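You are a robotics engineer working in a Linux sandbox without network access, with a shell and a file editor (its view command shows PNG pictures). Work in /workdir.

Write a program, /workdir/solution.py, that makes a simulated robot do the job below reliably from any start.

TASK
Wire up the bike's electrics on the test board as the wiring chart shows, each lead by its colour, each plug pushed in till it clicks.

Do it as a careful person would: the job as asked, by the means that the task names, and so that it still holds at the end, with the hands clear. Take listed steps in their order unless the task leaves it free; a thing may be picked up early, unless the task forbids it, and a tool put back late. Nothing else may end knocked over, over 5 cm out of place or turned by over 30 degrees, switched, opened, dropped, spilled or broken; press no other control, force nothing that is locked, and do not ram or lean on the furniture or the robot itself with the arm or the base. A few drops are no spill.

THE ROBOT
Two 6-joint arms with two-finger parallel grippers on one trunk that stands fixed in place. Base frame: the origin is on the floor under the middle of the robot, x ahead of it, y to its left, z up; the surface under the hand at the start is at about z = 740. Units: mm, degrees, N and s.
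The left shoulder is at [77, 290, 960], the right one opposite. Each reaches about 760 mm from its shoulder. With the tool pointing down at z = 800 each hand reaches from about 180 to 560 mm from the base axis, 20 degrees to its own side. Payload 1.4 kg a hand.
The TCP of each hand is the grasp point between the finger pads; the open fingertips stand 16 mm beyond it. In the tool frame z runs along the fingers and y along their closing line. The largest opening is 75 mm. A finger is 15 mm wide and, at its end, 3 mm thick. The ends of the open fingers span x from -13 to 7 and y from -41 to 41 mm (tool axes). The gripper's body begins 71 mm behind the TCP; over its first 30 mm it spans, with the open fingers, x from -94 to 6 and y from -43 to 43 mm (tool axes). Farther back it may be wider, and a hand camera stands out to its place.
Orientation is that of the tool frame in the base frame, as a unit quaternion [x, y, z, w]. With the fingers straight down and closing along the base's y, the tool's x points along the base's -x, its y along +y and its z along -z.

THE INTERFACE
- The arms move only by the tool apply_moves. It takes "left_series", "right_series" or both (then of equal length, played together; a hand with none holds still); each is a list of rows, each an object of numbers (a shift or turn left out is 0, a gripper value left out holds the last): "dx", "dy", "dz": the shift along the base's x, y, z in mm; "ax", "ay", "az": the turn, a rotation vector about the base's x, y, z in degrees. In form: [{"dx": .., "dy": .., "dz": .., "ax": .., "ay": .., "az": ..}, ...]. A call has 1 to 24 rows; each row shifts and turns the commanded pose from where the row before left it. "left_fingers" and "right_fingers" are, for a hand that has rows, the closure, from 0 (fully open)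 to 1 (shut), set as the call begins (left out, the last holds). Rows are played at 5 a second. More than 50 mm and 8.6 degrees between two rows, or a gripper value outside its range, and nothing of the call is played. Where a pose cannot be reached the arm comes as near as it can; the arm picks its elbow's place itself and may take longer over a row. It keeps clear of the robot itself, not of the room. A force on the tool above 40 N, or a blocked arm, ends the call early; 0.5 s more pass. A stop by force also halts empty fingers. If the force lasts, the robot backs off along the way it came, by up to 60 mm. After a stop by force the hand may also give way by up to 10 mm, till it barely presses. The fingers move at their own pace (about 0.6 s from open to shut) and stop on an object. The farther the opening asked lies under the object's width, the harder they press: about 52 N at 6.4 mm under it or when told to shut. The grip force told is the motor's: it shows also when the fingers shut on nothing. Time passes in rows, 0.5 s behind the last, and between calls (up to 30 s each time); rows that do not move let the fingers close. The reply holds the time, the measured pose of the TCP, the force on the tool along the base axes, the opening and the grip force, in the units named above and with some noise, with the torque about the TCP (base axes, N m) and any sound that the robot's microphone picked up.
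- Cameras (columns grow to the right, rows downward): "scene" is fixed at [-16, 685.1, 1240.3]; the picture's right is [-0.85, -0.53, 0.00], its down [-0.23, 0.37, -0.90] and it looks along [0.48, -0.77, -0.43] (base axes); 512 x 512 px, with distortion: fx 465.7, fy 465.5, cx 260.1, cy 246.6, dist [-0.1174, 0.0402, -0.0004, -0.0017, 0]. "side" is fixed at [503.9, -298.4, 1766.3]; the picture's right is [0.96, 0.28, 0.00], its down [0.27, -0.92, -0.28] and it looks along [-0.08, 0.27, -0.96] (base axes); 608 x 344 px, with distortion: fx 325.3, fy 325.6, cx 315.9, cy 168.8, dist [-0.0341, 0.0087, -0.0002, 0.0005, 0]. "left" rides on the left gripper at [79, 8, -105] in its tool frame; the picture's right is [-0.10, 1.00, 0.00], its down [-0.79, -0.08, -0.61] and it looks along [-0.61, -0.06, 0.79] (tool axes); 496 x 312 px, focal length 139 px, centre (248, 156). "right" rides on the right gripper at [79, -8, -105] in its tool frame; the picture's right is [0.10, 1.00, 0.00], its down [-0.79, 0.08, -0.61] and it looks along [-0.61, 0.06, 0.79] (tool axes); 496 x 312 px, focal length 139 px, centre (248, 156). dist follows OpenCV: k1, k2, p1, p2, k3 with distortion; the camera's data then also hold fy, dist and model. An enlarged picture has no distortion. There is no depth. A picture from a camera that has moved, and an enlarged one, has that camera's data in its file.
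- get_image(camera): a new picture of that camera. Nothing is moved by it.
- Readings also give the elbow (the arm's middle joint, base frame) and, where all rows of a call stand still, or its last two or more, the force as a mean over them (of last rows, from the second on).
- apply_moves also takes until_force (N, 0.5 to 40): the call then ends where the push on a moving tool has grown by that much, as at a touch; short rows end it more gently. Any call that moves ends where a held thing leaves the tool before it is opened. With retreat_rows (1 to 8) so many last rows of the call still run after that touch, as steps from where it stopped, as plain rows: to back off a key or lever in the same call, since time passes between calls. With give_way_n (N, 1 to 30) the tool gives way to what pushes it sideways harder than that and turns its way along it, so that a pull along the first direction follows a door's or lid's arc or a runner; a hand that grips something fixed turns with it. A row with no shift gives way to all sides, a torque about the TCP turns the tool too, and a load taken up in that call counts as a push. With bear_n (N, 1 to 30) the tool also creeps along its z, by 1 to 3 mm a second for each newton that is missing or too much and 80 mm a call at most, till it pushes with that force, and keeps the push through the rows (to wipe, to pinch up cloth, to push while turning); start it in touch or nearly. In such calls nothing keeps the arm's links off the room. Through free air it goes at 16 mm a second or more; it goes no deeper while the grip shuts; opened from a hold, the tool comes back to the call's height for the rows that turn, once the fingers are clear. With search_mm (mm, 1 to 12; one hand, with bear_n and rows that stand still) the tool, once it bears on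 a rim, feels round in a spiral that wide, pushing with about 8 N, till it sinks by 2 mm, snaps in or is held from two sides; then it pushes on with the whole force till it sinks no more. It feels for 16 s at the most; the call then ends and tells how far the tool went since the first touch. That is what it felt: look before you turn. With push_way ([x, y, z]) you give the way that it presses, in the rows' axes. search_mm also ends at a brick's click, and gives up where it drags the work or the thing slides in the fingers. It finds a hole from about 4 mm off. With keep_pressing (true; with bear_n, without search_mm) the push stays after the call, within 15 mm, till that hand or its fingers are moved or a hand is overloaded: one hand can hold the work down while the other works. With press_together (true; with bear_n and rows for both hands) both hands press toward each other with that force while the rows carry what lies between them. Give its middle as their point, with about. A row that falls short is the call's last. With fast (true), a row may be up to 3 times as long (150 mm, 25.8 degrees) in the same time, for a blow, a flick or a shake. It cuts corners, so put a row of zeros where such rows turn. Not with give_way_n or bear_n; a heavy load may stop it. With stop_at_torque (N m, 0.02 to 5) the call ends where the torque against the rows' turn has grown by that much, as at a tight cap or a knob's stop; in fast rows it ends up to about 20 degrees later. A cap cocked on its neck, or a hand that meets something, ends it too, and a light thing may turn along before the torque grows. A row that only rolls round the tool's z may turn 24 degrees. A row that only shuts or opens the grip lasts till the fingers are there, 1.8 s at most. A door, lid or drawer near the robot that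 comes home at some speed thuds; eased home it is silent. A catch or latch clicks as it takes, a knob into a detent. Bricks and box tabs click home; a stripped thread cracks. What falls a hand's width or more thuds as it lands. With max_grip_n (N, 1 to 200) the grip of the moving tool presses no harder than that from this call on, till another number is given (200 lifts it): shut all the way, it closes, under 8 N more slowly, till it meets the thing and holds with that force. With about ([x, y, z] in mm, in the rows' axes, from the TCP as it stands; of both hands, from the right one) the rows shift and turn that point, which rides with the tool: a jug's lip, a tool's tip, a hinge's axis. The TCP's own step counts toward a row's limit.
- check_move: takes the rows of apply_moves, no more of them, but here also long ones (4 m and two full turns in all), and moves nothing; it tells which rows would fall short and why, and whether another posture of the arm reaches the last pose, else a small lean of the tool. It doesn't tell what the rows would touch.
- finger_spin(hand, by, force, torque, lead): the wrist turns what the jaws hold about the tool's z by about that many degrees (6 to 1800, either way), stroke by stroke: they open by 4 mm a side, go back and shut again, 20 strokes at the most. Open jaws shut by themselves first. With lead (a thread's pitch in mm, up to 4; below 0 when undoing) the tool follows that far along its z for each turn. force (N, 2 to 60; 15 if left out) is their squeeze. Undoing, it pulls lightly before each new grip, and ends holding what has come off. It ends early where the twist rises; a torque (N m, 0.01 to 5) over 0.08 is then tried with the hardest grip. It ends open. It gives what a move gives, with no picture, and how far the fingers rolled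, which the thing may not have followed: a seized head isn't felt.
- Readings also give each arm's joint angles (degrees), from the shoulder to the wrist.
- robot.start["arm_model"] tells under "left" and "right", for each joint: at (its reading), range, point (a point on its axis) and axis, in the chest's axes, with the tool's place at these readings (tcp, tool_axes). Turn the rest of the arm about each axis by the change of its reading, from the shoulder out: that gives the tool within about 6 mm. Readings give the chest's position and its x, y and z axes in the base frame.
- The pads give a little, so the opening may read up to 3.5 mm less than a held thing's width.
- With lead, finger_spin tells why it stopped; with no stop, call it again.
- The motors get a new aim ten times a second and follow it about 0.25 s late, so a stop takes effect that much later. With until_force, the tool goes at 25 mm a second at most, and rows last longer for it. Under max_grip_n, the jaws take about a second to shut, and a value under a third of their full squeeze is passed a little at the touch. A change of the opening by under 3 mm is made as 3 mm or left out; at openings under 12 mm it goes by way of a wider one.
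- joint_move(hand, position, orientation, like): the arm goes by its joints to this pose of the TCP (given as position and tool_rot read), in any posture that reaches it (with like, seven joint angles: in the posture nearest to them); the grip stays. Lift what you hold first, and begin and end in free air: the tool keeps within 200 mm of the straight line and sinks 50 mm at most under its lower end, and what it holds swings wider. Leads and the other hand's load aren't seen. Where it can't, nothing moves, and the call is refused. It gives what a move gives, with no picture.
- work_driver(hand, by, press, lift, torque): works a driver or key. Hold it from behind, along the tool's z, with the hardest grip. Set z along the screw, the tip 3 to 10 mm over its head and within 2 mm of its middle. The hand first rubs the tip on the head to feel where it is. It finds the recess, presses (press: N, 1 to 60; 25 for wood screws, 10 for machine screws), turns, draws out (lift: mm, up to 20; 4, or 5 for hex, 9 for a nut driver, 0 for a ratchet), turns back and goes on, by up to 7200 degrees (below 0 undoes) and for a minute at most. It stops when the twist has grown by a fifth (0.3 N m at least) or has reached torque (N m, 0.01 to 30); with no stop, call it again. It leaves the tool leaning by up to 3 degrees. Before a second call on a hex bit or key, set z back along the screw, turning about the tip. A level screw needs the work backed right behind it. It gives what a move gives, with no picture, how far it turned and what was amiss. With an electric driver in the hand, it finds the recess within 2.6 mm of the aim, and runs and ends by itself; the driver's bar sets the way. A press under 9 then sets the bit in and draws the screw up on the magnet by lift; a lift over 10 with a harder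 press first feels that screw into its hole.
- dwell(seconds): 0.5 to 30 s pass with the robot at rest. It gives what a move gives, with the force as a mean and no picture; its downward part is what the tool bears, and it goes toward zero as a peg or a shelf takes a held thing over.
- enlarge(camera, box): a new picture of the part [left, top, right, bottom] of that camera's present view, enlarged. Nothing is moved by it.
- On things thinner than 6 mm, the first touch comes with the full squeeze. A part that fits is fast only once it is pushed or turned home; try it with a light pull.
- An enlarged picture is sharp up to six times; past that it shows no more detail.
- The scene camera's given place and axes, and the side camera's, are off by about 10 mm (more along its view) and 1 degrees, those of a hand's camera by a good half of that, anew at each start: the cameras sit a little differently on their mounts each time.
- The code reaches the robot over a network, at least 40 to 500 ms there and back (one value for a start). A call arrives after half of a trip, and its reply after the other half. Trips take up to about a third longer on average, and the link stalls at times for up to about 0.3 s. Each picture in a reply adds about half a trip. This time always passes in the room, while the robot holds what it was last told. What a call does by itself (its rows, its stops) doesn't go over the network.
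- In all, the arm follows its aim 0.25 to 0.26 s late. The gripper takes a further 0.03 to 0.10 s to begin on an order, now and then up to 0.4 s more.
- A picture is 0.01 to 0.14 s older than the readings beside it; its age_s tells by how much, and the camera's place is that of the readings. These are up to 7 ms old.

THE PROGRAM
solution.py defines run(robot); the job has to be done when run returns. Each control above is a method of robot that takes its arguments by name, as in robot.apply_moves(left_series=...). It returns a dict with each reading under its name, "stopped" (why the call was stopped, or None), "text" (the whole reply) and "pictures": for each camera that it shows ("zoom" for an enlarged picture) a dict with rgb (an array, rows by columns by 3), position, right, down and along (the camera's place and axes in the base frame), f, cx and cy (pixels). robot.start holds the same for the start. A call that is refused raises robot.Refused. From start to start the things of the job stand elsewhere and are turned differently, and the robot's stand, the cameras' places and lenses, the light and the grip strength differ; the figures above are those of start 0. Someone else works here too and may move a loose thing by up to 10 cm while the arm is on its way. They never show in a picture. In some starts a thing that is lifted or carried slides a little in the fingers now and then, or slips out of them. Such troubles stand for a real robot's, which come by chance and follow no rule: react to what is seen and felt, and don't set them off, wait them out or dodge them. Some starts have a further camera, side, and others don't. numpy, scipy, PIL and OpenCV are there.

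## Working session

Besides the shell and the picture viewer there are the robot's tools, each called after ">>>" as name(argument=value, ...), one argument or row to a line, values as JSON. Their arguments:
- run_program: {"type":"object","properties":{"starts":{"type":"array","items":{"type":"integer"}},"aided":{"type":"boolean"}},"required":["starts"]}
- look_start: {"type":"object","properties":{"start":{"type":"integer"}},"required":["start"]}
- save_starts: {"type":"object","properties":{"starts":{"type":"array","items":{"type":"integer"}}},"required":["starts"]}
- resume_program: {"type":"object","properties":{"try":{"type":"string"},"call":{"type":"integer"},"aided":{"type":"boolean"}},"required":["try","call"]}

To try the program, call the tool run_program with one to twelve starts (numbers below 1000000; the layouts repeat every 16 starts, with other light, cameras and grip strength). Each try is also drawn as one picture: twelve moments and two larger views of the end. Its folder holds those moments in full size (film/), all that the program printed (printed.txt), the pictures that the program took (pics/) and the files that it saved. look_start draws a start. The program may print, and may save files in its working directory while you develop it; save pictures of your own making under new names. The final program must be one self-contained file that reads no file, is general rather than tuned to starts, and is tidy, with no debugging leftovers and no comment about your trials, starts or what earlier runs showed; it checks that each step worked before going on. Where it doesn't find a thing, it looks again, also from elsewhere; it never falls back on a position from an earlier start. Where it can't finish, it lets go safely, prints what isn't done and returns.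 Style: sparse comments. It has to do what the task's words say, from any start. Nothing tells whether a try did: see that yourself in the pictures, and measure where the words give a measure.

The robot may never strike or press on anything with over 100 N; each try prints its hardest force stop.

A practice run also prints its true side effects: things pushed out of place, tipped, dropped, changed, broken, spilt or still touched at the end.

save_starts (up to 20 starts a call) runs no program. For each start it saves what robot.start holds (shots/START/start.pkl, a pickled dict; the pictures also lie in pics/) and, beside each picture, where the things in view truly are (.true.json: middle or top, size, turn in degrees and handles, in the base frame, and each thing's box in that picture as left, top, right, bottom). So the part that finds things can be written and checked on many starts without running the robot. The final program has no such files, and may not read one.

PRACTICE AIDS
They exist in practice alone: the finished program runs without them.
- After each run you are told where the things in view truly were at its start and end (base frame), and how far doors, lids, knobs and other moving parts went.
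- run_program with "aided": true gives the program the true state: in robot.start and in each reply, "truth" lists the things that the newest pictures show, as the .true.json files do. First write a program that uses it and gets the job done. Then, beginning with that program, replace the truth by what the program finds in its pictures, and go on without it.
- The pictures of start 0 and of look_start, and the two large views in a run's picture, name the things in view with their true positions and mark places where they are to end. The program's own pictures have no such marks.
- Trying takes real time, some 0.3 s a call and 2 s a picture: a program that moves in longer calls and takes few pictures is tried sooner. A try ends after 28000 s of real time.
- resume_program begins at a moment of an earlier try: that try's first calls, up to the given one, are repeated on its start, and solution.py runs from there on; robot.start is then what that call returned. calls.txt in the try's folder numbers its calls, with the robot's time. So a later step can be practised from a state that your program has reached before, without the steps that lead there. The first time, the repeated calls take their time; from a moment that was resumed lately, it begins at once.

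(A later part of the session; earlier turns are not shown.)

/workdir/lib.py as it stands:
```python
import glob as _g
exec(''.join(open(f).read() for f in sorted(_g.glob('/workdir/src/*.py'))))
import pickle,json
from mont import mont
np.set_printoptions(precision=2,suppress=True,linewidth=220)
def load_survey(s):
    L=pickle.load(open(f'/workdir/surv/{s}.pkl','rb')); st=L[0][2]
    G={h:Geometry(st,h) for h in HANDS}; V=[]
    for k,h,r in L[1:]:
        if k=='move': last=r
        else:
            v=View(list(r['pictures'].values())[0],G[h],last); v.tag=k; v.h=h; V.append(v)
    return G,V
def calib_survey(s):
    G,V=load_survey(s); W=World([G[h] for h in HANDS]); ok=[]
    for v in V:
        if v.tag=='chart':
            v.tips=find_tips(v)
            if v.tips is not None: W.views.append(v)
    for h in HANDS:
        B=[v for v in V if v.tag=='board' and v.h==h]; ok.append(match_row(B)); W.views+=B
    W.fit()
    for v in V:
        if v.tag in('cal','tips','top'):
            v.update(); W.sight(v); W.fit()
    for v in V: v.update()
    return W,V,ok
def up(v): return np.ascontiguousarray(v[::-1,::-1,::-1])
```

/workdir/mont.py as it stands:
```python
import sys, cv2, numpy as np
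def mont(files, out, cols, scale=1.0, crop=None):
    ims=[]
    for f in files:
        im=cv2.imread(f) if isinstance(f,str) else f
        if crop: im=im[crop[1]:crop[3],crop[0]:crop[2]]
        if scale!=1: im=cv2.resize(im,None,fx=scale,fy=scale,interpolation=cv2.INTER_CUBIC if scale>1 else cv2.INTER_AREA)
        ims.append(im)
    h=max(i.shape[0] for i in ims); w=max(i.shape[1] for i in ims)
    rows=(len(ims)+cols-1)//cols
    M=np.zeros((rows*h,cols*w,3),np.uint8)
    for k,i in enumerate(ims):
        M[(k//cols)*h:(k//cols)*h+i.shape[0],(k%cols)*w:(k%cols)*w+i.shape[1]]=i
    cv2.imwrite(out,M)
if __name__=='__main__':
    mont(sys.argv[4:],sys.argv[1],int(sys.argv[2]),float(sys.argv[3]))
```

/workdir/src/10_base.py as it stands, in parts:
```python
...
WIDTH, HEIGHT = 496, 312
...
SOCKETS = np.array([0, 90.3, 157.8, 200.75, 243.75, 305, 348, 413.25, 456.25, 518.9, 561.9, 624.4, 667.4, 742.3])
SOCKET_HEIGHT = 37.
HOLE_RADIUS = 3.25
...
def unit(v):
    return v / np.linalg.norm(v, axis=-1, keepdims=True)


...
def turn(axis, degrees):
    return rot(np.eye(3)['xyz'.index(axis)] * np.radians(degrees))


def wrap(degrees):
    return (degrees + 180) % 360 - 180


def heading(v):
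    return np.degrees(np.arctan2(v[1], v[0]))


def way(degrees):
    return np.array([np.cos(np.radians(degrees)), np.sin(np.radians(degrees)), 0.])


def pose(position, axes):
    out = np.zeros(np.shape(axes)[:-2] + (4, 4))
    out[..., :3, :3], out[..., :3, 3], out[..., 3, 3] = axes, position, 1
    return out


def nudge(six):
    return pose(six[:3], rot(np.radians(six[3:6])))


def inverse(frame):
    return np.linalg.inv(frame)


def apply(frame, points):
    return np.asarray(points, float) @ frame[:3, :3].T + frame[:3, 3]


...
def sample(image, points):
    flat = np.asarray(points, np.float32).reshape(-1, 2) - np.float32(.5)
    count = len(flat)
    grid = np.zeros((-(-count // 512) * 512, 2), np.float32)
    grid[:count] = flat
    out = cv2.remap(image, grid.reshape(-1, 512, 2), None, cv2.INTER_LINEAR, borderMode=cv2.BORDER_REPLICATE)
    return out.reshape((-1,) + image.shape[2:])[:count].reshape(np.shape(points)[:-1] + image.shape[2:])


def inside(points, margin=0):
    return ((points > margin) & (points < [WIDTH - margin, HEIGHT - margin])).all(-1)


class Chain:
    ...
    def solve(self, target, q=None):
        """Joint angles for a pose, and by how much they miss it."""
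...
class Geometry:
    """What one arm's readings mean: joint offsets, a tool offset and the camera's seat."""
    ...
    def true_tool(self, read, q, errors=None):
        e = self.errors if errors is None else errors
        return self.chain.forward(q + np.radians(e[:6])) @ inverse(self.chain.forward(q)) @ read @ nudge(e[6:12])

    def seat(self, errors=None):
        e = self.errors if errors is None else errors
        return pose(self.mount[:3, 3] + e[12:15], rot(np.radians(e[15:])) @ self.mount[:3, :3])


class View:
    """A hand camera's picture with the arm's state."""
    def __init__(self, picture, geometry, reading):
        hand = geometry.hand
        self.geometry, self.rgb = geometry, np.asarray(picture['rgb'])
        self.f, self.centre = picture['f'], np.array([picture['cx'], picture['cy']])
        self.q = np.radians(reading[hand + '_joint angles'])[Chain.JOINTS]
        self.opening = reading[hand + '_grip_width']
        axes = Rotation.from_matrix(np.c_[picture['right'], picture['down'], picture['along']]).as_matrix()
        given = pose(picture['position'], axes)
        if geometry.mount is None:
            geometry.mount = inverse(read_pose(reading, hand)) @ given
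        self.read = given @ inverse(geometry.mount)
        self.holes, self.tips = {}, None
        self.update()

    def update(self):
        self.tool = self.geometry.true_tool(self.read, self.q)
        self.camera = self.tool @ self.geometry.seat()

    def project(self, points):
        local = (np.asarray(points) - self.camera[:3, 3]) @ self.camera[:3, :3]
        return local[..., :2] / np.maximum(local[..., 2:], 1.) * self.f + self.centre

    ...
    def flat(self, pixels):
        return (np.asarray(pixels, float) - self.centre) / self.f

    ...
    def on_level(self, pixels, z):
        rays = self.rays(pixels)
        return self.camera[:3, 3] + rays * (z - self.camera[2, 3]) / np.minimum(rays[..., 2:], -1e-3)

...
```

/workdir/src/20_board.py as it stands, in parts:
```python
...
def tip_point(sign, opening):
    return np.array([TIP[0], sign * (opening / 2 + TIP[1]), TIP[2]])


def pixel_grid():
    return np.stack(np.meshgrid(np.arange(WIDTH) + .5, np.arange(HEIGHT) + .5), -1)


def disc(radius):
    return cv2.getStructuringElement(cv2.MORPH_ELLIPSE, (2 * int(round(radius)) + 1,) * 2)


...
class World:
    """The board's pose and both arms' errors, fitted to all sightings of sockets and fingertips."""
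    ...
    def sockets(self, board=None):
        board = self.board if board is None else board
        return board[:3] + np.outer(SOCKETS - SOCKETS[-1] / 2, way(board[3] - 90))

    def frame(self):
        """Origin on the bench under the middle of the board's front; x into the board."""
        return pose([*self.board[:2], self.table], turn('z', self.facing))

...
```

View /workdir/v/a.png

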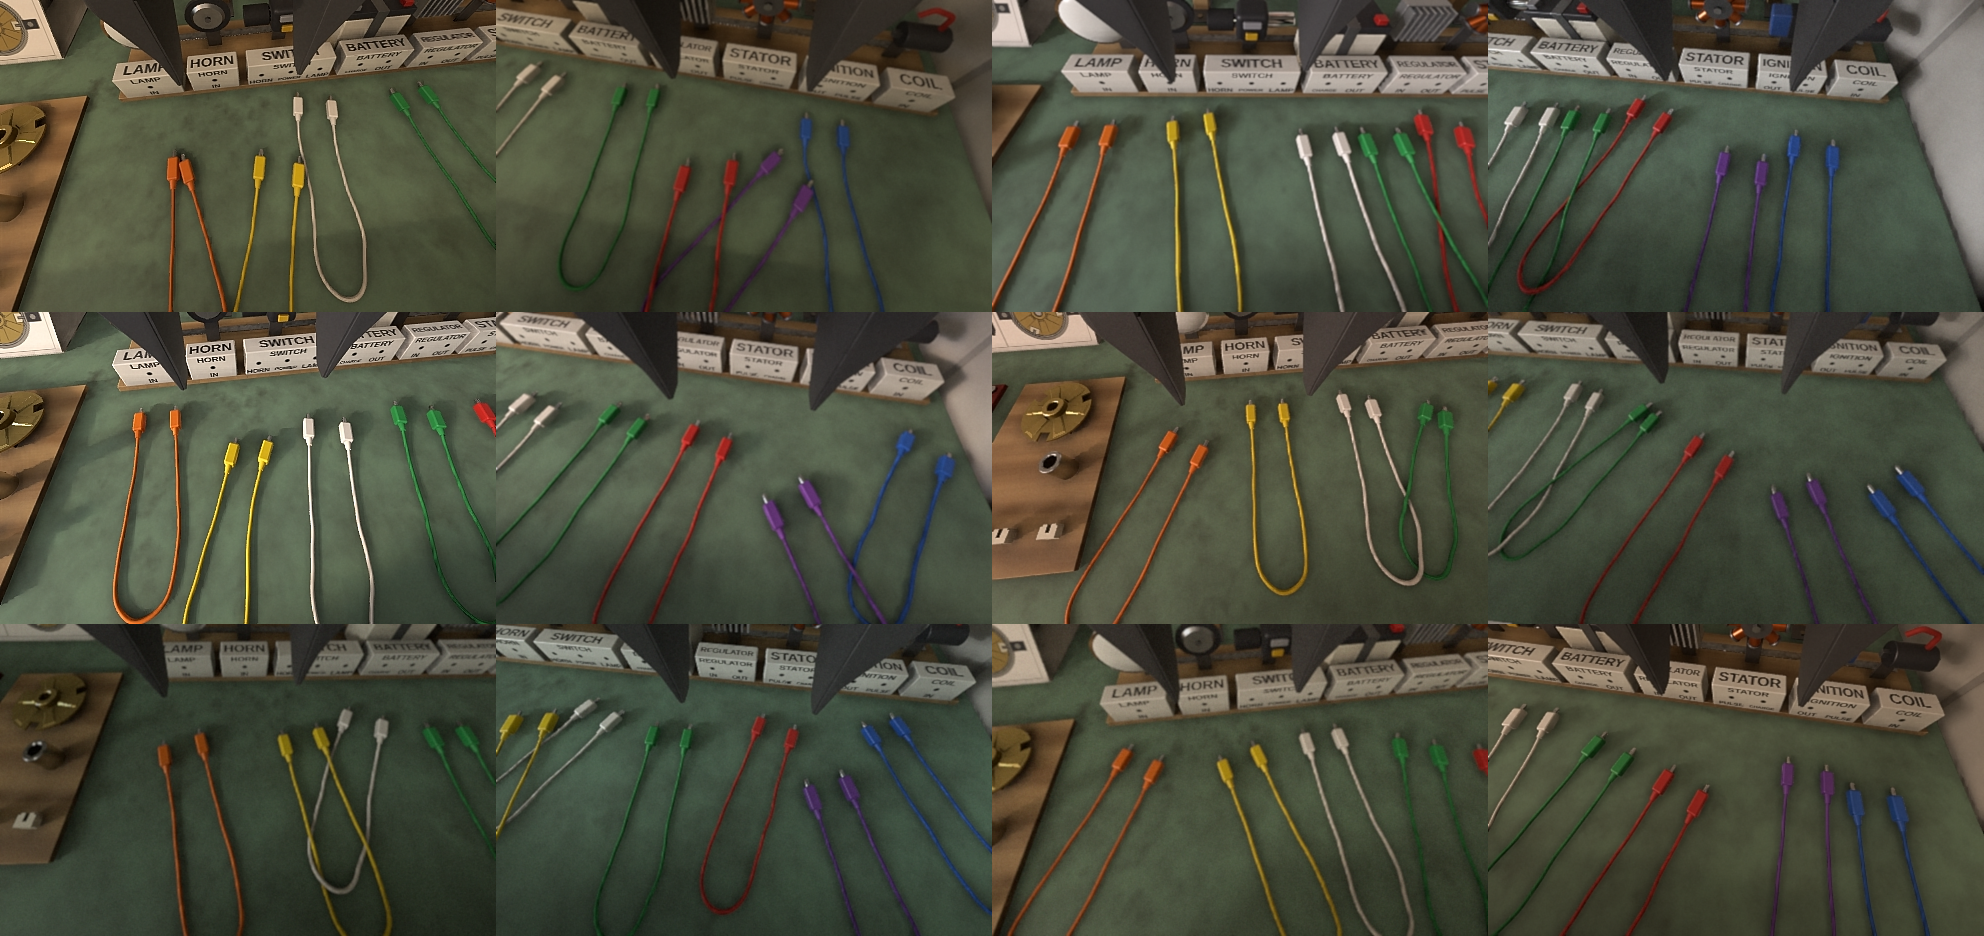

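```bash
cd /workdir; cat >> lib.py <<'E'
def quick_survey(s):
    G,V=load_survey(s); W=World([G[h] for h in HANDS]); W.board,E=pickle.load(open(f'/workdir/surv/cal{s}.pkl','rb'))
    for g,e in zip(W.geometries,E): g.errors=e
    for v in V: v.update()
    for h in HANDS:
        wh=[]
        for v in V:
            if v.h==h and v.tag=='board':
                for side in(9,-9):
                    p=v.project(W.sockets()+[0,side,0]); wh+=list(sample(v.rgb,p[inside(p,5)]))
        G[h].white=np.median(wh,0)
    return W,V
def truth(s):
    T={}
    for c in('scene','side','left','right'):
        for t in json.load(open(f'/workdir/shots/{s}/pics/000_{c}.true.json'))['things']:
            if 'plug' in t['name']: T[(t['name'].split()[0],*t['centre'])]=t['yaw']+90
    return T
E
cat > t3.py <<'E'
from lib import *
out=[]
for s in range(16):
    W,V=quick_survey(s)
    for v in V:
        if v.tag in('top','tips'):
            P=apply(inverse(W.frame()),v.on_level(pixel_grid(),W.table+8))
            im=v.rgb/v.geometry.white; mx=im.max(-1); sat=1-im.min(-1)/(mx+1e-3)
            m=((sat>.4)|((sat<.1)&(mx>.75)))&(P[...,0]<-25)&(np.abs(P[...,1])<400)
            m=cv2.erode(m.astype(np.uint8),disc(3)); lab,n=ndimage.label(m)
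            for i in range(1,n+1):
                if 15<(lab==i).sum()<900: out.append(np.median(im[lab==i],0))
out=np.array(out,np.float32); hsv=cv2.cvtColor(out[None],cv2.COLOR_RGB2HSV)[0]
hsv[:,0]=(hsv[:,0]+30)%360-30
for n,(a,b) in dict(red=(-30,8),orange=(8,35),yellow=(35,70),green=(90,170),blue=(190,245),purple=(245,330)).items():
    k=(hsv[:,0]>a)&(hsv[:,0]<b)&(hsv[:,1]>.3); print(n,k.sum(),np.percentile(hsv[k],[2,50,98],axis=0).T.ravel(),np.median(out[k],0))
k=hsv[:,1]<.2; print('white',k.sum(),np.percentile(hsv[k],[2,50,98],axis=0).T.ravel(),np.median(out[k],0))
W,V=quick_survey(7); v=[v for v in V if v.tag=='top'][0]
for p in [(470,150),(450,100),(440,200),(300,238),(250,100)]:
    print(p,cv2.cvtColor((v.rgb[p[1]:p[1]+1,p[0]:p[0]+1]/v.geometry.white).astype(np.float32),cv2.COLOR_RGB2HSV))
E
python3 t3.py
```

```text
Traceback (most recent call last):
  File "/workdir/t3.py", line 4, in <module>
    W,V=quick_survey(s)
        ~~~~~~~~~~~~^^^
  File "/workdir/lib.py", line 38, in quick_survey
    p=v.project(W.sockets()+[0,side,0]); wh+=list(sample(v.rgb,p[inside(p,5)]))
                                                  ~~~~~~^^^^^^^^^^^^^^^^^^^^^^
  File "<string>", line 79, in sample
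cv2.error: OpenCV(4.12.0) /io/opencv/modules/imgproc/src/imgwarp.cpp:1703: error: (-215:Assertion failed) !_map1.empty() in function 'remap'
```

```bash
cd /workdir; sed -i 's|grid = np.zeros((-(-count // 512) \* 512, 2), np.float32)|grid = np.zeros(((count // 512 + 1) * 512, 2), np.float32)|' src/10_base.py; python3 t3.py
```

```text
red 91 [0.84 1.79 4.07 0.72 0.76 0.81 0.42 0.85 1.02] [0.85 0.22 0.21]
orange 55 [21.64 24.14 25.88  0.77  0.83  0.93  0.51  1.1   1.27] [1.1  0.56 0.19]
yellow 75 [47.51 50.   51.56  0.69  0.81  0.93  0.64  1.07  1.35] [1.07 0.93 0.19]
green 89 [129.09 134.64 137.85   0.56   0.62   0.69   0.36   0.65   0.83] [0.25 0.65 0.36]
blue 42 [220.25 221.96 229.31   0.66   0.71   0.74   0.44   0.83   1.01] [0.24 0.41 0.83]
purple 48 [268.15 270.84 272.7    0.54   0.57   0.59   0.57   0.7    0.87] [0.51 0.3  0.7 ]
white 73 [-28.39  17.22 323.27   0.     0.02   0.04   0.95   1.17   1.4 ] [1.16 1.14 1.14]
(470, 150) [[[29.65  0.4   0.74]]]
(450, 100) [[[32.63  0.45  0.6 ]]]
(440, 200) [[[43.3  0.5  0.6]]]
(300, 238) [[[133.14   0.17   0.6 ]]]
(250, 100) [[[135.92   0.16   0.61]]]
```

```bash
cd /workdir; cat > src/30_plug.py <<'E'


# Hue and saturation of the leads once the socket blocks are taken as white.
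COLOURS = {'red': (2, .76), 'orange': (24, .83), 'yellow': (50, .81), 'green': (134, .62),
           'blue': (222, .71), 'purple': (271, .57), 'white': (0, 0)}
# A plug: x along its pin, origin in the middle of its body.
BODY = np.array([12.5, 6.5, 6.5])
ROUNDING = 1.7
PIN = 10.
SLEEVE = np.array([[-16., 3.7], [-18, 3.4], [-20, 3.1]])
CORNERS = np.array(list(itertools.product((-1, 1), repeat=3)))


def ramp(value, low, high):
    return np.clip((value - low) / (high - low), 0, 1)


def shades(view):
    """For each lead's colour, how surely each pixel shows it."""
    if view.shades is None:
        balanced = cv2.GaussianBlur((view.rgb / view.geometry.white).astype(np.float32), (0, 0), .6)
        hue, saturation, value = cv2.split(cv2.cvtColor(balanced, cv2.COLOR_RGB2HSV))
        view.shades = {}
        for name, (own_hue, own_saturation) in COLOURS.items():
            if name == 'white':
                greenness = balanced[..., 1] / (balanced[..., ::2].mean(-1) + 1e-3)
                mat = (greenness > 1.1) & (saturation < .3)
                level = np.median(value[mat]) if mat.mean() > .05 else .5
                shade = ramp(-saturation, -.24, -.14) * ramp(-greenness, -1.12, -1.05) * ramp(value / level, .95, 1.3)
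            else:
                width = 11 if own_hue < 60 else 22
                floor = .7 if name in ('orange', 'yellow') else .55
                shade = (ramp(-np.abs(wrap(hue - own_hue)), -1.3 * width, -.8 * width) * ramp(value, .07, .13)
                         * ramp(saturation / own_saturation, floor - .13, floor + .13))
            view.shades[name] = shade.astype(np.float32)
    return view.shades


def outline(view, plug):
    """Points of the plug's silhouette: place in the plug, outward direction in the picture, and radius."""
    core = CORNERS * (BODY - ROUNDING)
    corners = view.project(apply(plug, core))
    hull = cv2.convexHull(corners.astype(np.float32), returnPoints=False)[:, 0]
    scale = view.scale(plug[:3, 3])
    points, normals, radii = [], [], []
    for a, b in zip(hull, np.roll(hull, -1)):
        edge = corners[b] - corners[a]
        normal = unit(np.array([edge[1], -edge[0]]) + 1e-9)
        normal *= np.sign(normal @ (corners[a] - corners.mean(0)))
        count = int(np.linalg.norm(edge) / scale / 1.3) + 1
        for t in (np.arange(count) + .5) / count:
            points.append(core[a] + t * (core[b] - core[a]))
            normals.append(normal)
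            radii.append(ROUNDING)
    points, normals, radii = np.array(points), np.array(normals), np.array(radii)
    root, end = view.project(apply(plug, [[-BODY[0], 0, 0], [-BODY[0] - 25, 0, 0]]))
    rim = view.project(apply(plug, points)) + normals * ROUNDING * scale
    along = unit(end - root + 1e-9)
    across = np.array([along[1], -along[0]])
    free = (np.abs((rim - root) @ across) > 4.6 * scale) | ((rim - root) @ along < -4.6 * scale)
    points, normals, radii = list(points[free]), list(normals[free]), list(radii[free])
    for (x, radius), sign in itertools.product(SLEEVE, (-1, 1)):
        pixel = view.project(apply(plug, [x, 0, 0])) + sign * across * radius * scale
        if cv2.pointPolygonTest(corners[hull].astype(np.float32), tuple(map(float, pixel)), True) < -2.5 * scale:
            points.append([x, 0, 0])
            normals.append(sign * across)
            radii.append(radius)
    return np.array(points), np.array(normals), np.array(radii)


def rim_distance(view, plug, points, normals, radii):
    world = apply(plug, points)
    pixels = view.project(world)
    depth = (world - view.camera[:3, 3]) @ view.camera[:3, 2]
    return pixels, radii * view.f / depth * np.sqrt(1 + (view.flat(pixels) * normals).sum(1) ** 2)


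def find_edges(view, colour, pixels, normals, reach):
    """Along each normal, the shift to where the plug's colour ends, and how clear that edge is."""
    steps = np.arange(-np.ceil(reach) - 3, np.ceil(reach) + 3.1, .5)
    lines = pixels[:, None] + steps[:, None] * normals[:, None]
    lines = lines + np.array([-1, 0, 1])[:, None, None, None] * (normals[:, ::-1] * [1, -1])[:, None]
    rgb = sample(view.rgb.astype(np.float32), lines).mean(0) / view.geometry.white
    shade = sample(shades(view)[colour], lines).mean(0)
    slope = ndimage.gaussian_filter1d(rgb, 1.6, axis=1, order=1)
    slope = np.linalg.norm(slope - .6 * slope.mean(-1, keepdims=True), axis=-1)
    within, beyond = np.roll(shade, 5, 1), np.roll(shade, -6, 1)
    trust = within * (1.15 - beyond if colour == 'white' else 1 - beyond)
    score = np.sqrt(slope) * trust * np.exp(-.5 * (steps / (1.2 * reach)) ** 2) * (np.abs(steps) <= reach)
    rows = np.arange(len(pixels))
    peak = (slope >= np.roll(slope, 1, 1)) & (slope > np.roll(slope, -1, 1))
    best = np.clip((score * peak).argmax(1), 1, len(steps) - 2)
    a, b, c = (slope[rows, best + k] for k in (-1, 0, 1))
    shift = steps[best] + .5 * np.clip((a - c) / (2 * (a - 2 * b + c) - 1e-9), -1, 1)
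    return shift, np.minimum((score * peak)[rows, best] / .08, 1) * inside(pixels, 4)


def fit_plug(views, colour, plug, prior, reach=4.):
    """Fits the plug's silhouette. Returns its pose and the share of the outline that was found."""
    for span in (reach, reach, .6 * reach, 1.5, 1., 1.):
        seen = []
        for view in views:
            points, normals, radii = outline(view, plug)
            pixels, offset = rim_distance(view, plug, points, normals, radii)
            scale = view.scale(plug[:3, 3])
            shift, clear = find_edges(view, colour, pixels + normals * offset[:, None], normals, max(span * scale, 2))
            seen.append((view, points, normals, radii, (pixels * normals).sum(1) + offset + shift, clear, .6 + .15 * scale))

        def misses(candidate):
            out = []
            for view, points, normals, radii, edge, _, noise in seen:
                pixels, offset = rim_distance(view, candidate, points, normals, radii)
                out.append(((pixels * normals).sum(1) + offset - edge) / noise)
            return np.concatenate(out + [prior(candidate)])

        clear = np.concatenate([s[5] for s in seen])
        miss = misses(plug)
        jac = np.array([(misses(plug @ nudge(.05 * e)) - miss) / .05 for e in np.eye(6)]).T
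        step, weight = np.zeros(6), np.ones(len(miss))
        for softness in (3, 2, 1, 1):
            weight[:len(clear)] = clear / (1 + ((miss + jac @ step)[:len(clear)] / (softness * max(span / 2, .7))) ** 2)
            step = -np.linalg.solve((jac.T * weight) @ jac + .003 * np.eye(6), (jac.T * weight) @ miss)
        plug = plug @ nudge(step)
    return plug, float(np.mean((clear > .4) & (np.abs(miss + jac @ step)[:len(clear)] < 1.2)))


def lying(table, slack=1.):
    def prior(plug):
        tilt = np.degrees(plug[2, :2])
        return np.array([plug[2, 3] - table - BODY[2] - .06 * abs(tilt[1]), tilt[0] / 4, tilt[1] / 10]) / slack
    return prior


def bench_map(view, world, height):
    """The picture's colours laid flat on the board's frame, a pixel to the millimetre."""
    pixels = view.project(apply(world.frame(), MAP_POINTS + [0, 0, height]))
    seen = inside(pixels, 2) & ~(sample(gripper_mask(view), pixels) > 0)
    return {name: sample(shade, pixels) * seen for name, shade in shades(view).items()}, seen


def gripper_mask(view):
    mask = np.zeros((HEIGHT, WIDTH), np.uint8)
    for sign in (-1, 1):
        y = view.opening / 2
        finger = [[x, sign * (y + out), z] for x, out, z in
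                  ((6, 0, 16), (6, 3, 16), (-8, 0, 16), (6, 30, -71), (6, 0, -71), (-94, 0, -71), (-94, 20, -71))]
        cv2.fillConvexPoly(mask, cv2.convexHull(view.project(apply(view.tool, finger)).astype(np.int32)), 1)
    return mask


MAP_ORIGIN = np.array([-440., -520.])
MAP_POINTS = np.stack(np.meshgrid(np.arange(440) + MAP_ORIGIN[0], np.arange(1040) + MAP_ORIGIN[1], [0.], indexing='ij'), -1)[:, :, 0]


def plug_template(angle):
    x, y = np.meshgrid(np.arange(-36, 37.), np.arange(-36, 37.), indexing='ij')
    c, s = way(angle)[:2]
    along, across = x * c + y * s, np.abs(y * c - x * s)
    parts = [((np.abs(along) < 11.5) & (across < 5.5), .7), ((along < -14) & (along > -24) & (across < 2.5), .2),
             ((along < -24) & (along > -34) & (across < 1.8), .1), ((along > 19) & (along < 28) & (across < 3), -.25),
             ((along < -21) & (along > -32) & (across > 6) & (across < 9), -.15),
             ((np.abs(along) < 12) & (across > 11) & (across < 14), -.2)]
    return sum(mask * weight / mask.sum() for mask, weight in parts).ravel()


ANGLES = np.arange(-180, 180, 6.)
TEMPLATES = np.array([plug_template(a) for a in ANGLES], np.float32)


def spot_plugs(shade):
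    """Places and headings in a bench map that look like a plug with its cord, best first."""
    thick = cv2.GaussianBlur(shade, (0, 0), 3.5)
    padded = np.pad(shade, 36)
    rows, columns = np.nonzero(thick[::2, ::2] > .66)
    if not 0 < len(rows) < 4000:
        return []
    places = np.c_[rows, columns] * 2
    scores = np.array([padded[i:i + 73, j:j + 73].ravel() for i, j in places]) @ TEMPLATES.T
    found = []
    for k in np.argsort(-scores.max(1)):
        if scores[k].max() > .55 and all(np.linalg.norm(places[k] + MAP_ORIGIN - f[0]) > 13 for f in found):
            found.append((places[k] + MAP_ORIGIN, ANGLES[scores[k].argmax()], scores[k].max()))
    return found


def find_plugs(view, world, colours):
    """Loose plugs in a picture: colour, pose and how well they fit."""
    maps, _ = bench_map(view, world, BODY[2])
    found = []
    for colour in colours:
        for place, angle, score in spot_plugs(maps[colour] * (MAP_POINTS[..., 0] < -6))[:5]:
            plug = world.frame() @ pose([*place, BODY[2]], turn('z', angle))
            plug, share = fit_plug([view], colour, plug, lying(world.table))
            if share > .4 and all(c != colour or np.linalg.norm(p[:3, 3] - plug[:3, 3]) > 10 for c, p, _ in found):
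                found.append((colour, plug, share * score))
    return found
E
sed -i 's/self.holes, self.tips = {}, None/self.holes, self.tips, self.shades = {}, None, None/' src/10_base.py
cat >> lib.py <<'E'
def draw_plug(im,v,plug,k=1,col=(0,255,255)):
    pts,n,r=outline(v,plug); px,off=rim_distance(v,plug,pts,n,r)
    for p in px+n*off[:,None]: cv2.circle(im,tuple((p*k).astype(int)),0 if k<3 else 1,col,-1)
    a,b=v.project(apply(plug,[[12.5,0,0],[22.5,0,0]]))*k; cv2.line(im,tuple(a.astype(int)),tuple(b.astype(int)),(255,0,255),1)
E
cat > t4.py <<'E'
from lib import *
import time
for s in range(16):
    W,V=quick_survey(s); T=truth(s); E=[]; t=time.time(); line=''
    for v in V:
        if v.tag in('top',):
            F=find_plugs(v,W,COLOURS); line+=' | '+' '.join(f'{c[0]}{q:.2f}' for c,p,q in F)
            for c,p,q in F:
                for k,yaw in T.items():
                    if k[0]==c and np.linalg.norm(p[:2,3]-k[1:3])<14: E.append(np.r_[p[:3,3]-k[1:],wrap(heading(p[:3,0])-yaw)])
    print(s,line,np.mean(E,0),np.std(E,0),'%.1f'%(time.time()-t))
E
python3 t4.py
```

```text
0  | o0.64 o0.59 y0.97 y0.95 y0.42 g0.94 g0.85 w0.99 w0.98 | r1.00 r0.98 r0.43 g0.89 g0.95 g0.40 g0.38 b1.00 b0.99 b0.40 b0.41 p0.99 p0.98 w0.58 w0.67 [-11.56  -3.98  -1.77  -0.1 ] [0.62 0.88 0.46 1.13] 0.5
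1  | o0.92 o0.95 o0.42 y0.92 y0.92 y0.40 g0.88 g0.57 g0.36 w0.99 w0.99 | r0.98 r0.82 y0.52 g0.81 g0.97 b1.00 b0.99 b0.35 p0.94 p0.98 p0.34 p0.37 w0.55 w0.82 [ 0.98 -0.94 -5.43  9.52] [ 6.23  1.33  0.35 88.43] 0.5
2  | r0.98 r0.97 o0.95 o0.93 o0.31 y0.85 y0.87 y0.34 g0.93 g0.93 w0.99 w0.95 w0.33 | r0.99 r0.94 r0.36 r0.32 g0.95 g0.90 b0.96 b0.98 b0.44 b0.39 p0.91 p0.92 p0.30 w0.60 w0.43 w0.40 w0.87 [ 5.63  6.27 -5.85 15.51] [ 5.83  3.6   0.2  82.19] 0.8
3  | r0.68 o0.92 o0.80 y0.92 y0.76 g0.95 g0.96 g0.33 w0.98 w0.95 | r0.97 r0.94 r0.35 r0.46 g0.97 g0.92 b1.00 b1.00 b0.43 p0.94 p0.93 w0.80 [ 1.12 -6.73 -3.94 -0.32] [4.3  1.26 0.32 0.89] 0.5
4  | o0.95 o0.94 o0.40 y0.95 y0.94 y0.36 g0.92 w0.97 w0.95 | r0.98 r0.98 r0.44 r0.38 y0.92 y0.62 g0.86 g0.97 g0.31 b0.97 b0.92 p1.00 p0.99 p0.31 w0.80 w0.93 [-10.37   4.77  -1.02   1.06] [1.47 0.83 0.12 0.7 ] 0.5
5  | r0.99 o0.73 o0.92 o0.38 o0.39 y0.94 y0.89 y0.42 y0.34 g0.98 g0.95 w0.98 w0.98 w0.37 | r0.99 r0.98 g0.97 g0.95 b0.99 b0.99 b0.41 b0.43 p0.94 p0.88 p0.36 [-8.5   3.43 -3.27  0.65] [2.74 1.53 0.2  0.9 ] 0.8
6  | r0.71 o0.94 o0.90 y0.95 y0.93 y0.46 g0.94 g0.39 w0.95 w0.96 | r0.99 r0.98 r0.40 r0.47 y0.88 y0.89 g0.99 g0.99 b1.00 b1.00 b0.33 p0.98 p0.94 p0.35 p0.37 w0.79 w0.60 [ 3.87 12.43 -3.26  2.6 ] [2.77 0.95 0.36 1.31] 0.6
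7  | o0.91 o0.77 y0.94 y0.94 y0.37 y0.42 g0.98 g0.98 g0.38 w1.00 w0.99 w0.35 | r0.92 r0.99 y0.87 g0.72 g0.65 g0.33 b0.99 b0.97 b0.37 p0.97 p0.95 p0.35 p0.37 w0.57 w0.76 [-10.87   4.75  -3.64  -0.26] [1.   1.1  0.23 1.25] 0.5
8  | o0.95 o0.95 y0.91 y0.92 y0.35 g0.94 g0.91 w0.95 w0.97 | r0.96 r0.94 g0.95 g0.94 b1.00 b0.98 b0.43 p0.96 p0.93 p0.37 w0.54 [-7.41 -5.35 -2.94 -1.04] [2.72 0.87 0.11 1.59] 0.6
9  | r0.91 o0.92 o0.86 y0.93 y0.93 g0.99 g0.97 w0.99 w0.99 w0.40 | r0.99 r0.91 r0.45 y0.93 y0.32 y0.44 g0.97 g0.97 b1.00 b0.98 b0.34 p0.97 p0.98 p0.40 w0.42 w0.61 nan nan 0.6
10  | r0.43 o0.96 o0.94 o0.35 y0.96 y0.77 g0.96 g0.95 w0.98 w0.93 | r0.97 r0.91 g0.95 g0.90 b0.99 b0.99 b0.42 p0.98 p0.97 p0.39 [ -5.94  -2.01  -3.18 -16.35] [ 0.51  1.42  0.17 51.17] 0.7
11  | o0.96 o0.93 o0.41 y0.95 y0.94 y0.42 g0.97 g0.58 w0.99 w0.97 | r0.99 r0.98 r0.40 y0.91 y0.90 y0.34 y0.30 g0.97 g0.93 b0.98 b0.94 p0.99 p0.98 p0.35 p0.35 w0.47 w0.94 [-8.64 -5.15 -4.53  0.04] [1.68 0.92 0.41 4.12] 0.5
12  | o0.85 o0.93 o0.41 y0.95 y0.93 y0.37 g0.85 g0.83 w1.00 w0.99 | r0.99 r0.99 r0.43 y0.90 y0.88 g0.70 g0.87 g0.32 b0.97 b0.92 p0.97 p0.92 p0.31 p0.31 w0.71 w0.70 [-7.63 -4.67 -3.36 -0.94] [2.35 0.61 0.44 1.21] 0.5
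13  | o0.88 o0.90 o0.43 o0.40 y0.93 y0.91 y0.36 y0.35 g0.86 g0.85 w0.99 w0.99 | r0.93 r1.00 y0.96 y0.96 g0.94 g0.86 b0.59 b0.89 b0.39 p0.99 p0.99 w0.62 w0.60 [ 0.28 12.78 -2.99  2.19] [0.41 0.89 0.1  0.16] 0.5
14  | o0.90 o0.93 o0.40 o0.38 y0.95 y0.94 g0.98 g0.94 g0.35 w1.00 w0.99 w0.42 | r0.99 r0.99 r0.44 r0.41 y0.91 y0.88 g0.93 g0.97 g0.36 b0.98 b0.95 p0.99 p0.99 p0.35 w0.61 w0.82 w0.31 [-7.12  6.71 -2.4  -0.24] [3.02 1.47 0.13 3.42] 0.5
15  | o0.97 o0.93 y0.92 y0.92 y0.41 g0.98 g0.95 w1.00 w0.99 | r0.99 r0.98 r0.38 r0.35 g0.97 g0.95 g0.36 g0.30 b1.00 b0.99 p0.99 p0.98 p0.38 w0.57 w0.68 [-4.41 -8.5  -0.87 -1.68] [3.93 0.62 0.17 0.96] 0.5
numpy/_core/fromnumeric.py:3860: RuntimeWarning: Mean of empty slice.
  return _methods._mean(a, axis=axis, dtype=dtype,
numpy/_core/_methods.py:144: RuntimeWarning: invalid value encountered in scalar divide
  ret = ret.dtype.type(ret / rcount)
numpy/_core/_methods.py:222: RuntimeWarning: Degrees of freedom <= 0 for slice
  ret = _var(a, axis=axis, dtype=dtype, out=out, ddof=ddof,
numpy/_core/_methods.py:180: RuntimeWarning: invalid value encountered in divide
  arrmean = um.true_divide(arrmean, div, out=arrmean,
numpy/_core/_methods.py:214: RuntimeWarning: invalid value encountered in scalar divide
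  ret = ret.dtype.type(ret / rcount)
```

```bash
cd /workdir; sed -i 's/^SOCKET_HEIGHT = 37./SOCKET_HEIGHT = 33./; s/777/773/g' src/10_base.py src/20_board.py; cat > t5.py <<'E'
from lib import *
D=[]
for s in range(16):
    W,V,ok=calib_survey(s); T=truth(s); pickle.dump((W.board,[g.errors for g in W.geometries]),open(f'surv/cal{s}.pkl','wb'))
    W2,_=quick_survey(s)
    for g,g2 in zip(W.geometries,W2.geometries): g.white=g2.white
    obs=[]
    for v in V:
        if v.tag in('top','tips','cal','board'):
            for c,p,q in find_plugs(v,W,COLOURS):
                if q>.75:
                    ks=[k for k in T if k[0]==c and np.linalg.norm(p[:2,3]-k[1:3])<22 and abs(wrap(heading(p[:3,0])-T[k]))<6]
                    if len(ks)==1: obs.append((v,np.array(ks[0][1:])*[1,1,0]+[0,0,746.5],v.flat(v.project(p[:3,3]))))
    H=[(v,i,v.flat(p)) for v in W.views for i,p in v.holes.items()]
    def res(x):
        out=[];S=W.sockets(x[:4]);cam={}
        for v in V:
            e=x[4:22] if v.h=='left' else x[22:]; cam[id(v)]=inverse(v.geometry.true_tool(v.read,v.q,e)@v.geometry.seat(e))
            if v.tips is not None:
                for sg,p in zip((-1,1),v.tips):
                    l=apply(inverse(v.geometry.seat(e)),tip_point(sg,v.opening)); out.append((l[:2]/l[2]-v.flat(p))/.002)
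        for v,i,xy in H: l=apply(cam[id(v)],S[i]); out.append((l[:2]/l[2]-xy)/.003)
        for v,X,xy in obs: l=apply(cam[id(v)],X); out.append((l[:2]/l[2]-xy)/.003)
        sp=np.array([2,2,2,4,4,4]+[6,6,6,.5,.5,.5]+[10,10,12,.6,.6,.6])
        return np.r_[np.concatenate(out),x[4:]/np.tile(sp,2)]
    r=least_squares(res,np.r_[W.board,W.geometries[0].errors,W.geometries[1].errors],loss='soft_l1',max_nfev=12)
    print(s,len(obs),'%.2f'%r.fun.std(),r.x[:4]); print('   ',r.x[4:22]); print('   ',r.x[22:]); D+=[r.x[4:22],r.x[22:]]
print(np.mean(D,0));print(np.std(D,0))
E
python3 t5.py 2>&1 | tail -32
```

```text
6 58 2.56 [544.82 -97.37 775.65  -0.43]
    [-1.22  1.88 -0.93  1.14  0.02  2.18 -1.37 -1.84 -4.06  0.89  0.21  1.11 -6.38  0.49  6.3  -0.2   0.13  1.05]
    [ 0.49 -0.22  0.02 -1.94 -0.64 -3.29  2.15 -4.41 -2.8   0.37 -0.35  0.98 -4.07 -0.88 15.14 -0.23 -0.42  0.06]
7 48 1.49 [539.7  -94.15 779.    -0.4 ]
    [-0.6   1.17 -0.07  0.86  0.17  0.14 -2.12  0.89 -4.66  0.39 -0.76  0.43 -5.02  3.3  -5.07  0.15 -0.46 -0.29]
    [-0.88  1.19 -0.54  0.83 -0.5   0.61  1.21 -1.28 -5.1  -0.3   0.17 -0.19 -0.06 -6.83 -6.48  0.12  0.19  0.03]
8 32 1.53 [490.96   6.19 778.15   0.01]
    [  0.26   0.42   0.09  -0.54   1.11   1.91   0.11   0.86  -4.91   0.16   0.05   0.05 -10.05   1.27  20.32   0.09   0.14  -0.1 ]
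    [-0.48  1.55 -0.27  0.83  1.9  -4.22 -4.07  5.45 -6.28 -0.14 -0.1  -1.08  1.17 -3.01 -7.93  0.34 -0.17 -1.21]
9 15 1.30 [537.45 -90.24 779.96   0.46]
    [ -1.78   0.71   0.36   3.29   0.45  -1.43  -2.71  -7.5   -3.55   0.11   0.04   0.06   2.09   5.34 -11.22   0.32   0.05  -0.26]
    [ 0.42  0.71 -0.52  0.35 -1.45 -1.37  0.51 -7.2  -6.47 -0.2  -0.1  -0.01 -4.36 -6.41  1.33 -0.06 -0.18 -0.3 ]
10 37 1.14 [491.64   6.55 777.44  -0.05]
    [ 0.16  0.78 -0.2  -0.22  1.49  1.91 -0.7  -0.47 -5.34  0.1   0.18 -0.12 -0.64  4.74 -0.22 -0.05  0.26  0.04]
    [-0.17  1.17 -0.66  0.34  1.51 -0.83 -0.61  2.88 -5.8   0.16 -0.26 -0.04  0.09 -2.07  4.62  0.16 -0.37  0.12]
11 50 1.36 [ 540.74 -143.84  778.67   -0.23]
    [-0.4   0.91 -0.43  0.08 -1.42  2.19 -1.74  4.53 -3.71  0.25 -0.15 -0.05 -7.39  0.32  5.01  1.11 -0.26 -0.52]
    [-0.44  1.52 -0.33  0.88 -0.04 -4.72 -2.48  2.41 -6.93  0.1  -0.25  0.16 -5.39  1.04  0.17  0.33 -0.76 -0.41]
12 53 1.36 [541.16 -93.58 778.3   -0.06]
    [-0.6   1.28 -0.57  0.3  -1.5   3.76 -1.87  5.37 -5.11  0.44 -0.14 -0.41  1.52 -8.89  6.51  0.   -0.01  0.74]
    [-0.79  0.92  0.16  0.62 -0.3   0.03 -1.99  1.14 -3.69 -0.25 -0.36 -0.64 -6.55  2.91 -0.06  0.17 -0.21 -0.91]
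13 14 1.59 [540.11 -90.77 772.1    0.48]
    [ -3.02   2.79   0.82   4.01   0.81   3.24  -5.24 -12.15  -3.39   0.73  -0.06  -0.03  -1.25   5.06   8.51   0.73  -0.06   0.03]
    [ 0.32  1.84 -1.1  -0.53 -0.56  5.2  -2.51 -7.47 -5.31 -0.81  0.11  0.06  4.05 -0.    2.76 -0.27  0.2  -0.76]
14 56 1.26 [541.59 -93.47 778.26  -0.16]
    [ 0.47  0.73  0.07  0.6   3.55  1.01 -0.82 -4.39 -4.9   0.23 -0.43  0.79 10.41 -0.46 -1.02  0.27 -0.03 -0.16]
    [-0.19  0.56  0.17 -0.41 -0.33 -1.99 -0.67 -0.65 -4.97 -0.31 -0.06  0.02  0.6  -2.94  0.98  0.    0.09 -0.36]
15 39 1.72 [491.32 -43.52 778.11  -0.04]
    [ 0.36  0.72 -0.88 -0.45 -0.3  -0.64  1.12  3.19 -4.48 -0.03  0.16 -0.09  4.76 -1.25 -5.44 -0.01  0.22 -0.18]
    [-1.34  1.25 -0.03  1.17  0.01 -1.65 -2.43  3.57 -5.93  0.23 -0.58 -1.27 -5.94 -2.49  9.64  0.06 -0.44 -0.38]
[-0.42  1.02 -0.27  0.38  0.01  0.16 -0.95 -0.41 -5.43  0.06 -0.11 -0.04 -2.3  -0.28  2.06  0.13 -0.08 -0.28]
[0.79 0.6  0.49 1.31 1.1  2.63 2.26 4.69 2.57 0.36 0.27 0.48 6.67 3.67 7.41 0.32 0.26 0.94]
```

```bash
cd /workdir; cat > t6.py <<'E'
from lib import *
import lib
VV,H=pickle.load(open('geo.pkl','rb')); H=np.array([h[0] for h in H])
L=pickle.load(open('runs/004_start0/log.pkl','rb')); st=L[0][2]; G={h:Geometry(st,h) for h in HANDS}
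G['left'].white=np.array([140.5,124,101.5]); G['right'].white=np.array([125.5,113.5,94.5])
V=[]
for d in VV:
    v=View(d['pics'][1],G[d['h']],d['r']); v.camera=pose(d['p'],d['R']); v.tool=v.camera@inverse(v.geometry.mount); v.h=d['h']; V.append(v)
W=World(list(G.values())); W.board=np.r_[480,-52,H[:,2].mean()-4,-.9]
F=[]
for v in V:
    for c,p,q in find_plugs(v,W,COLOURS):
        if q>.7:
            for f in F:
                if f[0]==c and np.linalg.norm(f[1][:3,3]-p[:3,3])<11: f[2].append(v); break
            else: F.append([c,p,[v]])
F=[f for f in F if len(f[2])>2]
T=truth(0); P=[];Q=[]
for f in F:
    f[1],q=fit_plug(f[2],f[0],f[1],lambda p:np.zeros(0),reach=5); f[1],q=fit_plug(f[2],f[0],f[1],lambda p:np.zeros(0),reach=2)
    print(f[0],len(f[2]),f[1][:3,3],heading(f[1][:3,0]),np.degrees(f[1][2,:2]),'%.2f'%q); P.append(f[1][:3,3])
P=np.array(P); A=np.c_[P[:,:2],np.ones(len(P))]; co=np.linalg.lstsq(A,P[:,2],rcond=None)[0]; print(co*[57.3,57.3,1],A@co-P[:,2]); print('hole over plug axis',H[:,2]-np.c_[H[:,:2],np.ones(len(H))]@co)
for name,idx,vals in(('len',0,(11,11.5,12,12.5,13,13.5)),('wid',1,(6.2,6.35,6.5,6.7)),('round',None,(1.,1.4,1.7,2,2.4))):
    for val in vals:
        b=BODY.copy(); r=lib.ROUNDING
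        if idx==0: BODY[0]=val
        elif idx==1: BODY[1:]=val
        else: lib.ROUNDING=val
        e=[]
        for c,p,vs in F:
            p,q=fit_plug(vs,c,p,lambda p:np.zeros(0),reach=1.5)
            for v in vs:
                pts,n,rr=outline(v,p); px,off=rim_distance(v,p,pts,n,rr); sh,cl=find_edges(v,c,px+n*off[:,None],n,3); e+=list((sh/v.scale(p[:3,3]))[cl>.5])
        print(name,val,'%.3f %.3f'%(np.mean(np.minimum(np.abs(e),.5)),np.median(e))); BODY[:]=b; lib.ROUNDING=r
ims=[]
for c,p,vs in F[:12]:
    v=max(vs,key=lambda v:v.scale(p[:3,3])); k=4; im=cv2.resize(v.rgb,None,fx=k,fy=k,interpolation=cv2.INTER_CUBIC); draw_plug(im,v,p,k)
    u=(v.project(p[:3,3])*k).astype(int); im=np.pad(im,((200,200),(200,200),(0,0))); ims.append(up(im[u[1]:u[1]+400,u[0]+30:u[0]+370]))
mont(ims[:10],'v/a.png',5)
E
python3 t6.py
```

```text
orange 4 [376.48 272.48 739.97] 17.8786396050856 [-1.48 -1.9 ] 0.84
orange 3 [381.99 289.32 739.96] 1.6081243519519008 [-2.14 -0.08] 0.82
yellow 6 [354.23 137.25 740.94] -20.019546596734997 [-2.05 -1.9 ] 0.92
yellow 7 [368.8  182.87 740.5 ] -15.464553591771752 [-1.3 -0.8] 0.92
white 6 [441.51 114.59 739.51] -14.171081744004528 [-1.92 -0.83] 0.96
white 6 [429.91  67.83 740.05] -14.379697521638578 [-2.6  -2.34] 0.92
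green 12 [428.17 -33.25 740.25] 5.735476377167344 [-2.12 -1.61] 0.92
green 10 [433.41 -80.96 740.33] 5.7418712216113015 [-2.46 -3.62] 0.92
red 5 [ 343.9  -151.04  742.16] -2.482020038609034 [-1.73  2.91] 0.84
red 5 [ 358.72 -205.32  742.15] -1.28289785337698 [-3.1   1.04] 0.87
blue 5 [ 422.2  -340.97  741.55] -2.7940788871891344 [-2.24 -1.88] 0.93
blue 6 [ 424.26 -292.96  741.36] -2.419344816817055 [-1.89 -0.95] 0.91
purple 5 [ 376.46 -250.68  742.01] -39.025411954222356 [0.21 0.77] 0.89
purple 4 [ 346.01 -289.25  742.29] -30.37873693258105 [0.34 0.72] 0.78
[ -0.92  -0.2  747.05] [ 0.08 -0.05 -0.05  0.    0.07 -0.11  0.07  0.08 -0.07 -0.1  -0.03 -0.05 -0.08  0.25]
hole over plug axis [31.76 31.44 31.44 31.3  31.41 31.41 31.4  31.32 31.31 31.48 31.5  30.96 30.8 ]
len 11 0.251 -0.083
len 11.5 0.252 -0.091
len 12 0.236 -0.115
len 12.5 0.232 -0.159
len 13 0.261 -0.213
len 13.5 0.274 -0.225
wid 6.2 0.185 0.060
wid 6.35 0.176 -0.042
wid 6.5 0.232 -0.159
wid 6.7 0.311 -0.312
round 1.0 0.303 -0.291
round 1.4 0.267 -0.222
round 1.7 0.232 -0.159
round 2 0.200 -0.101
round 2.4 0.176 -0.031
```

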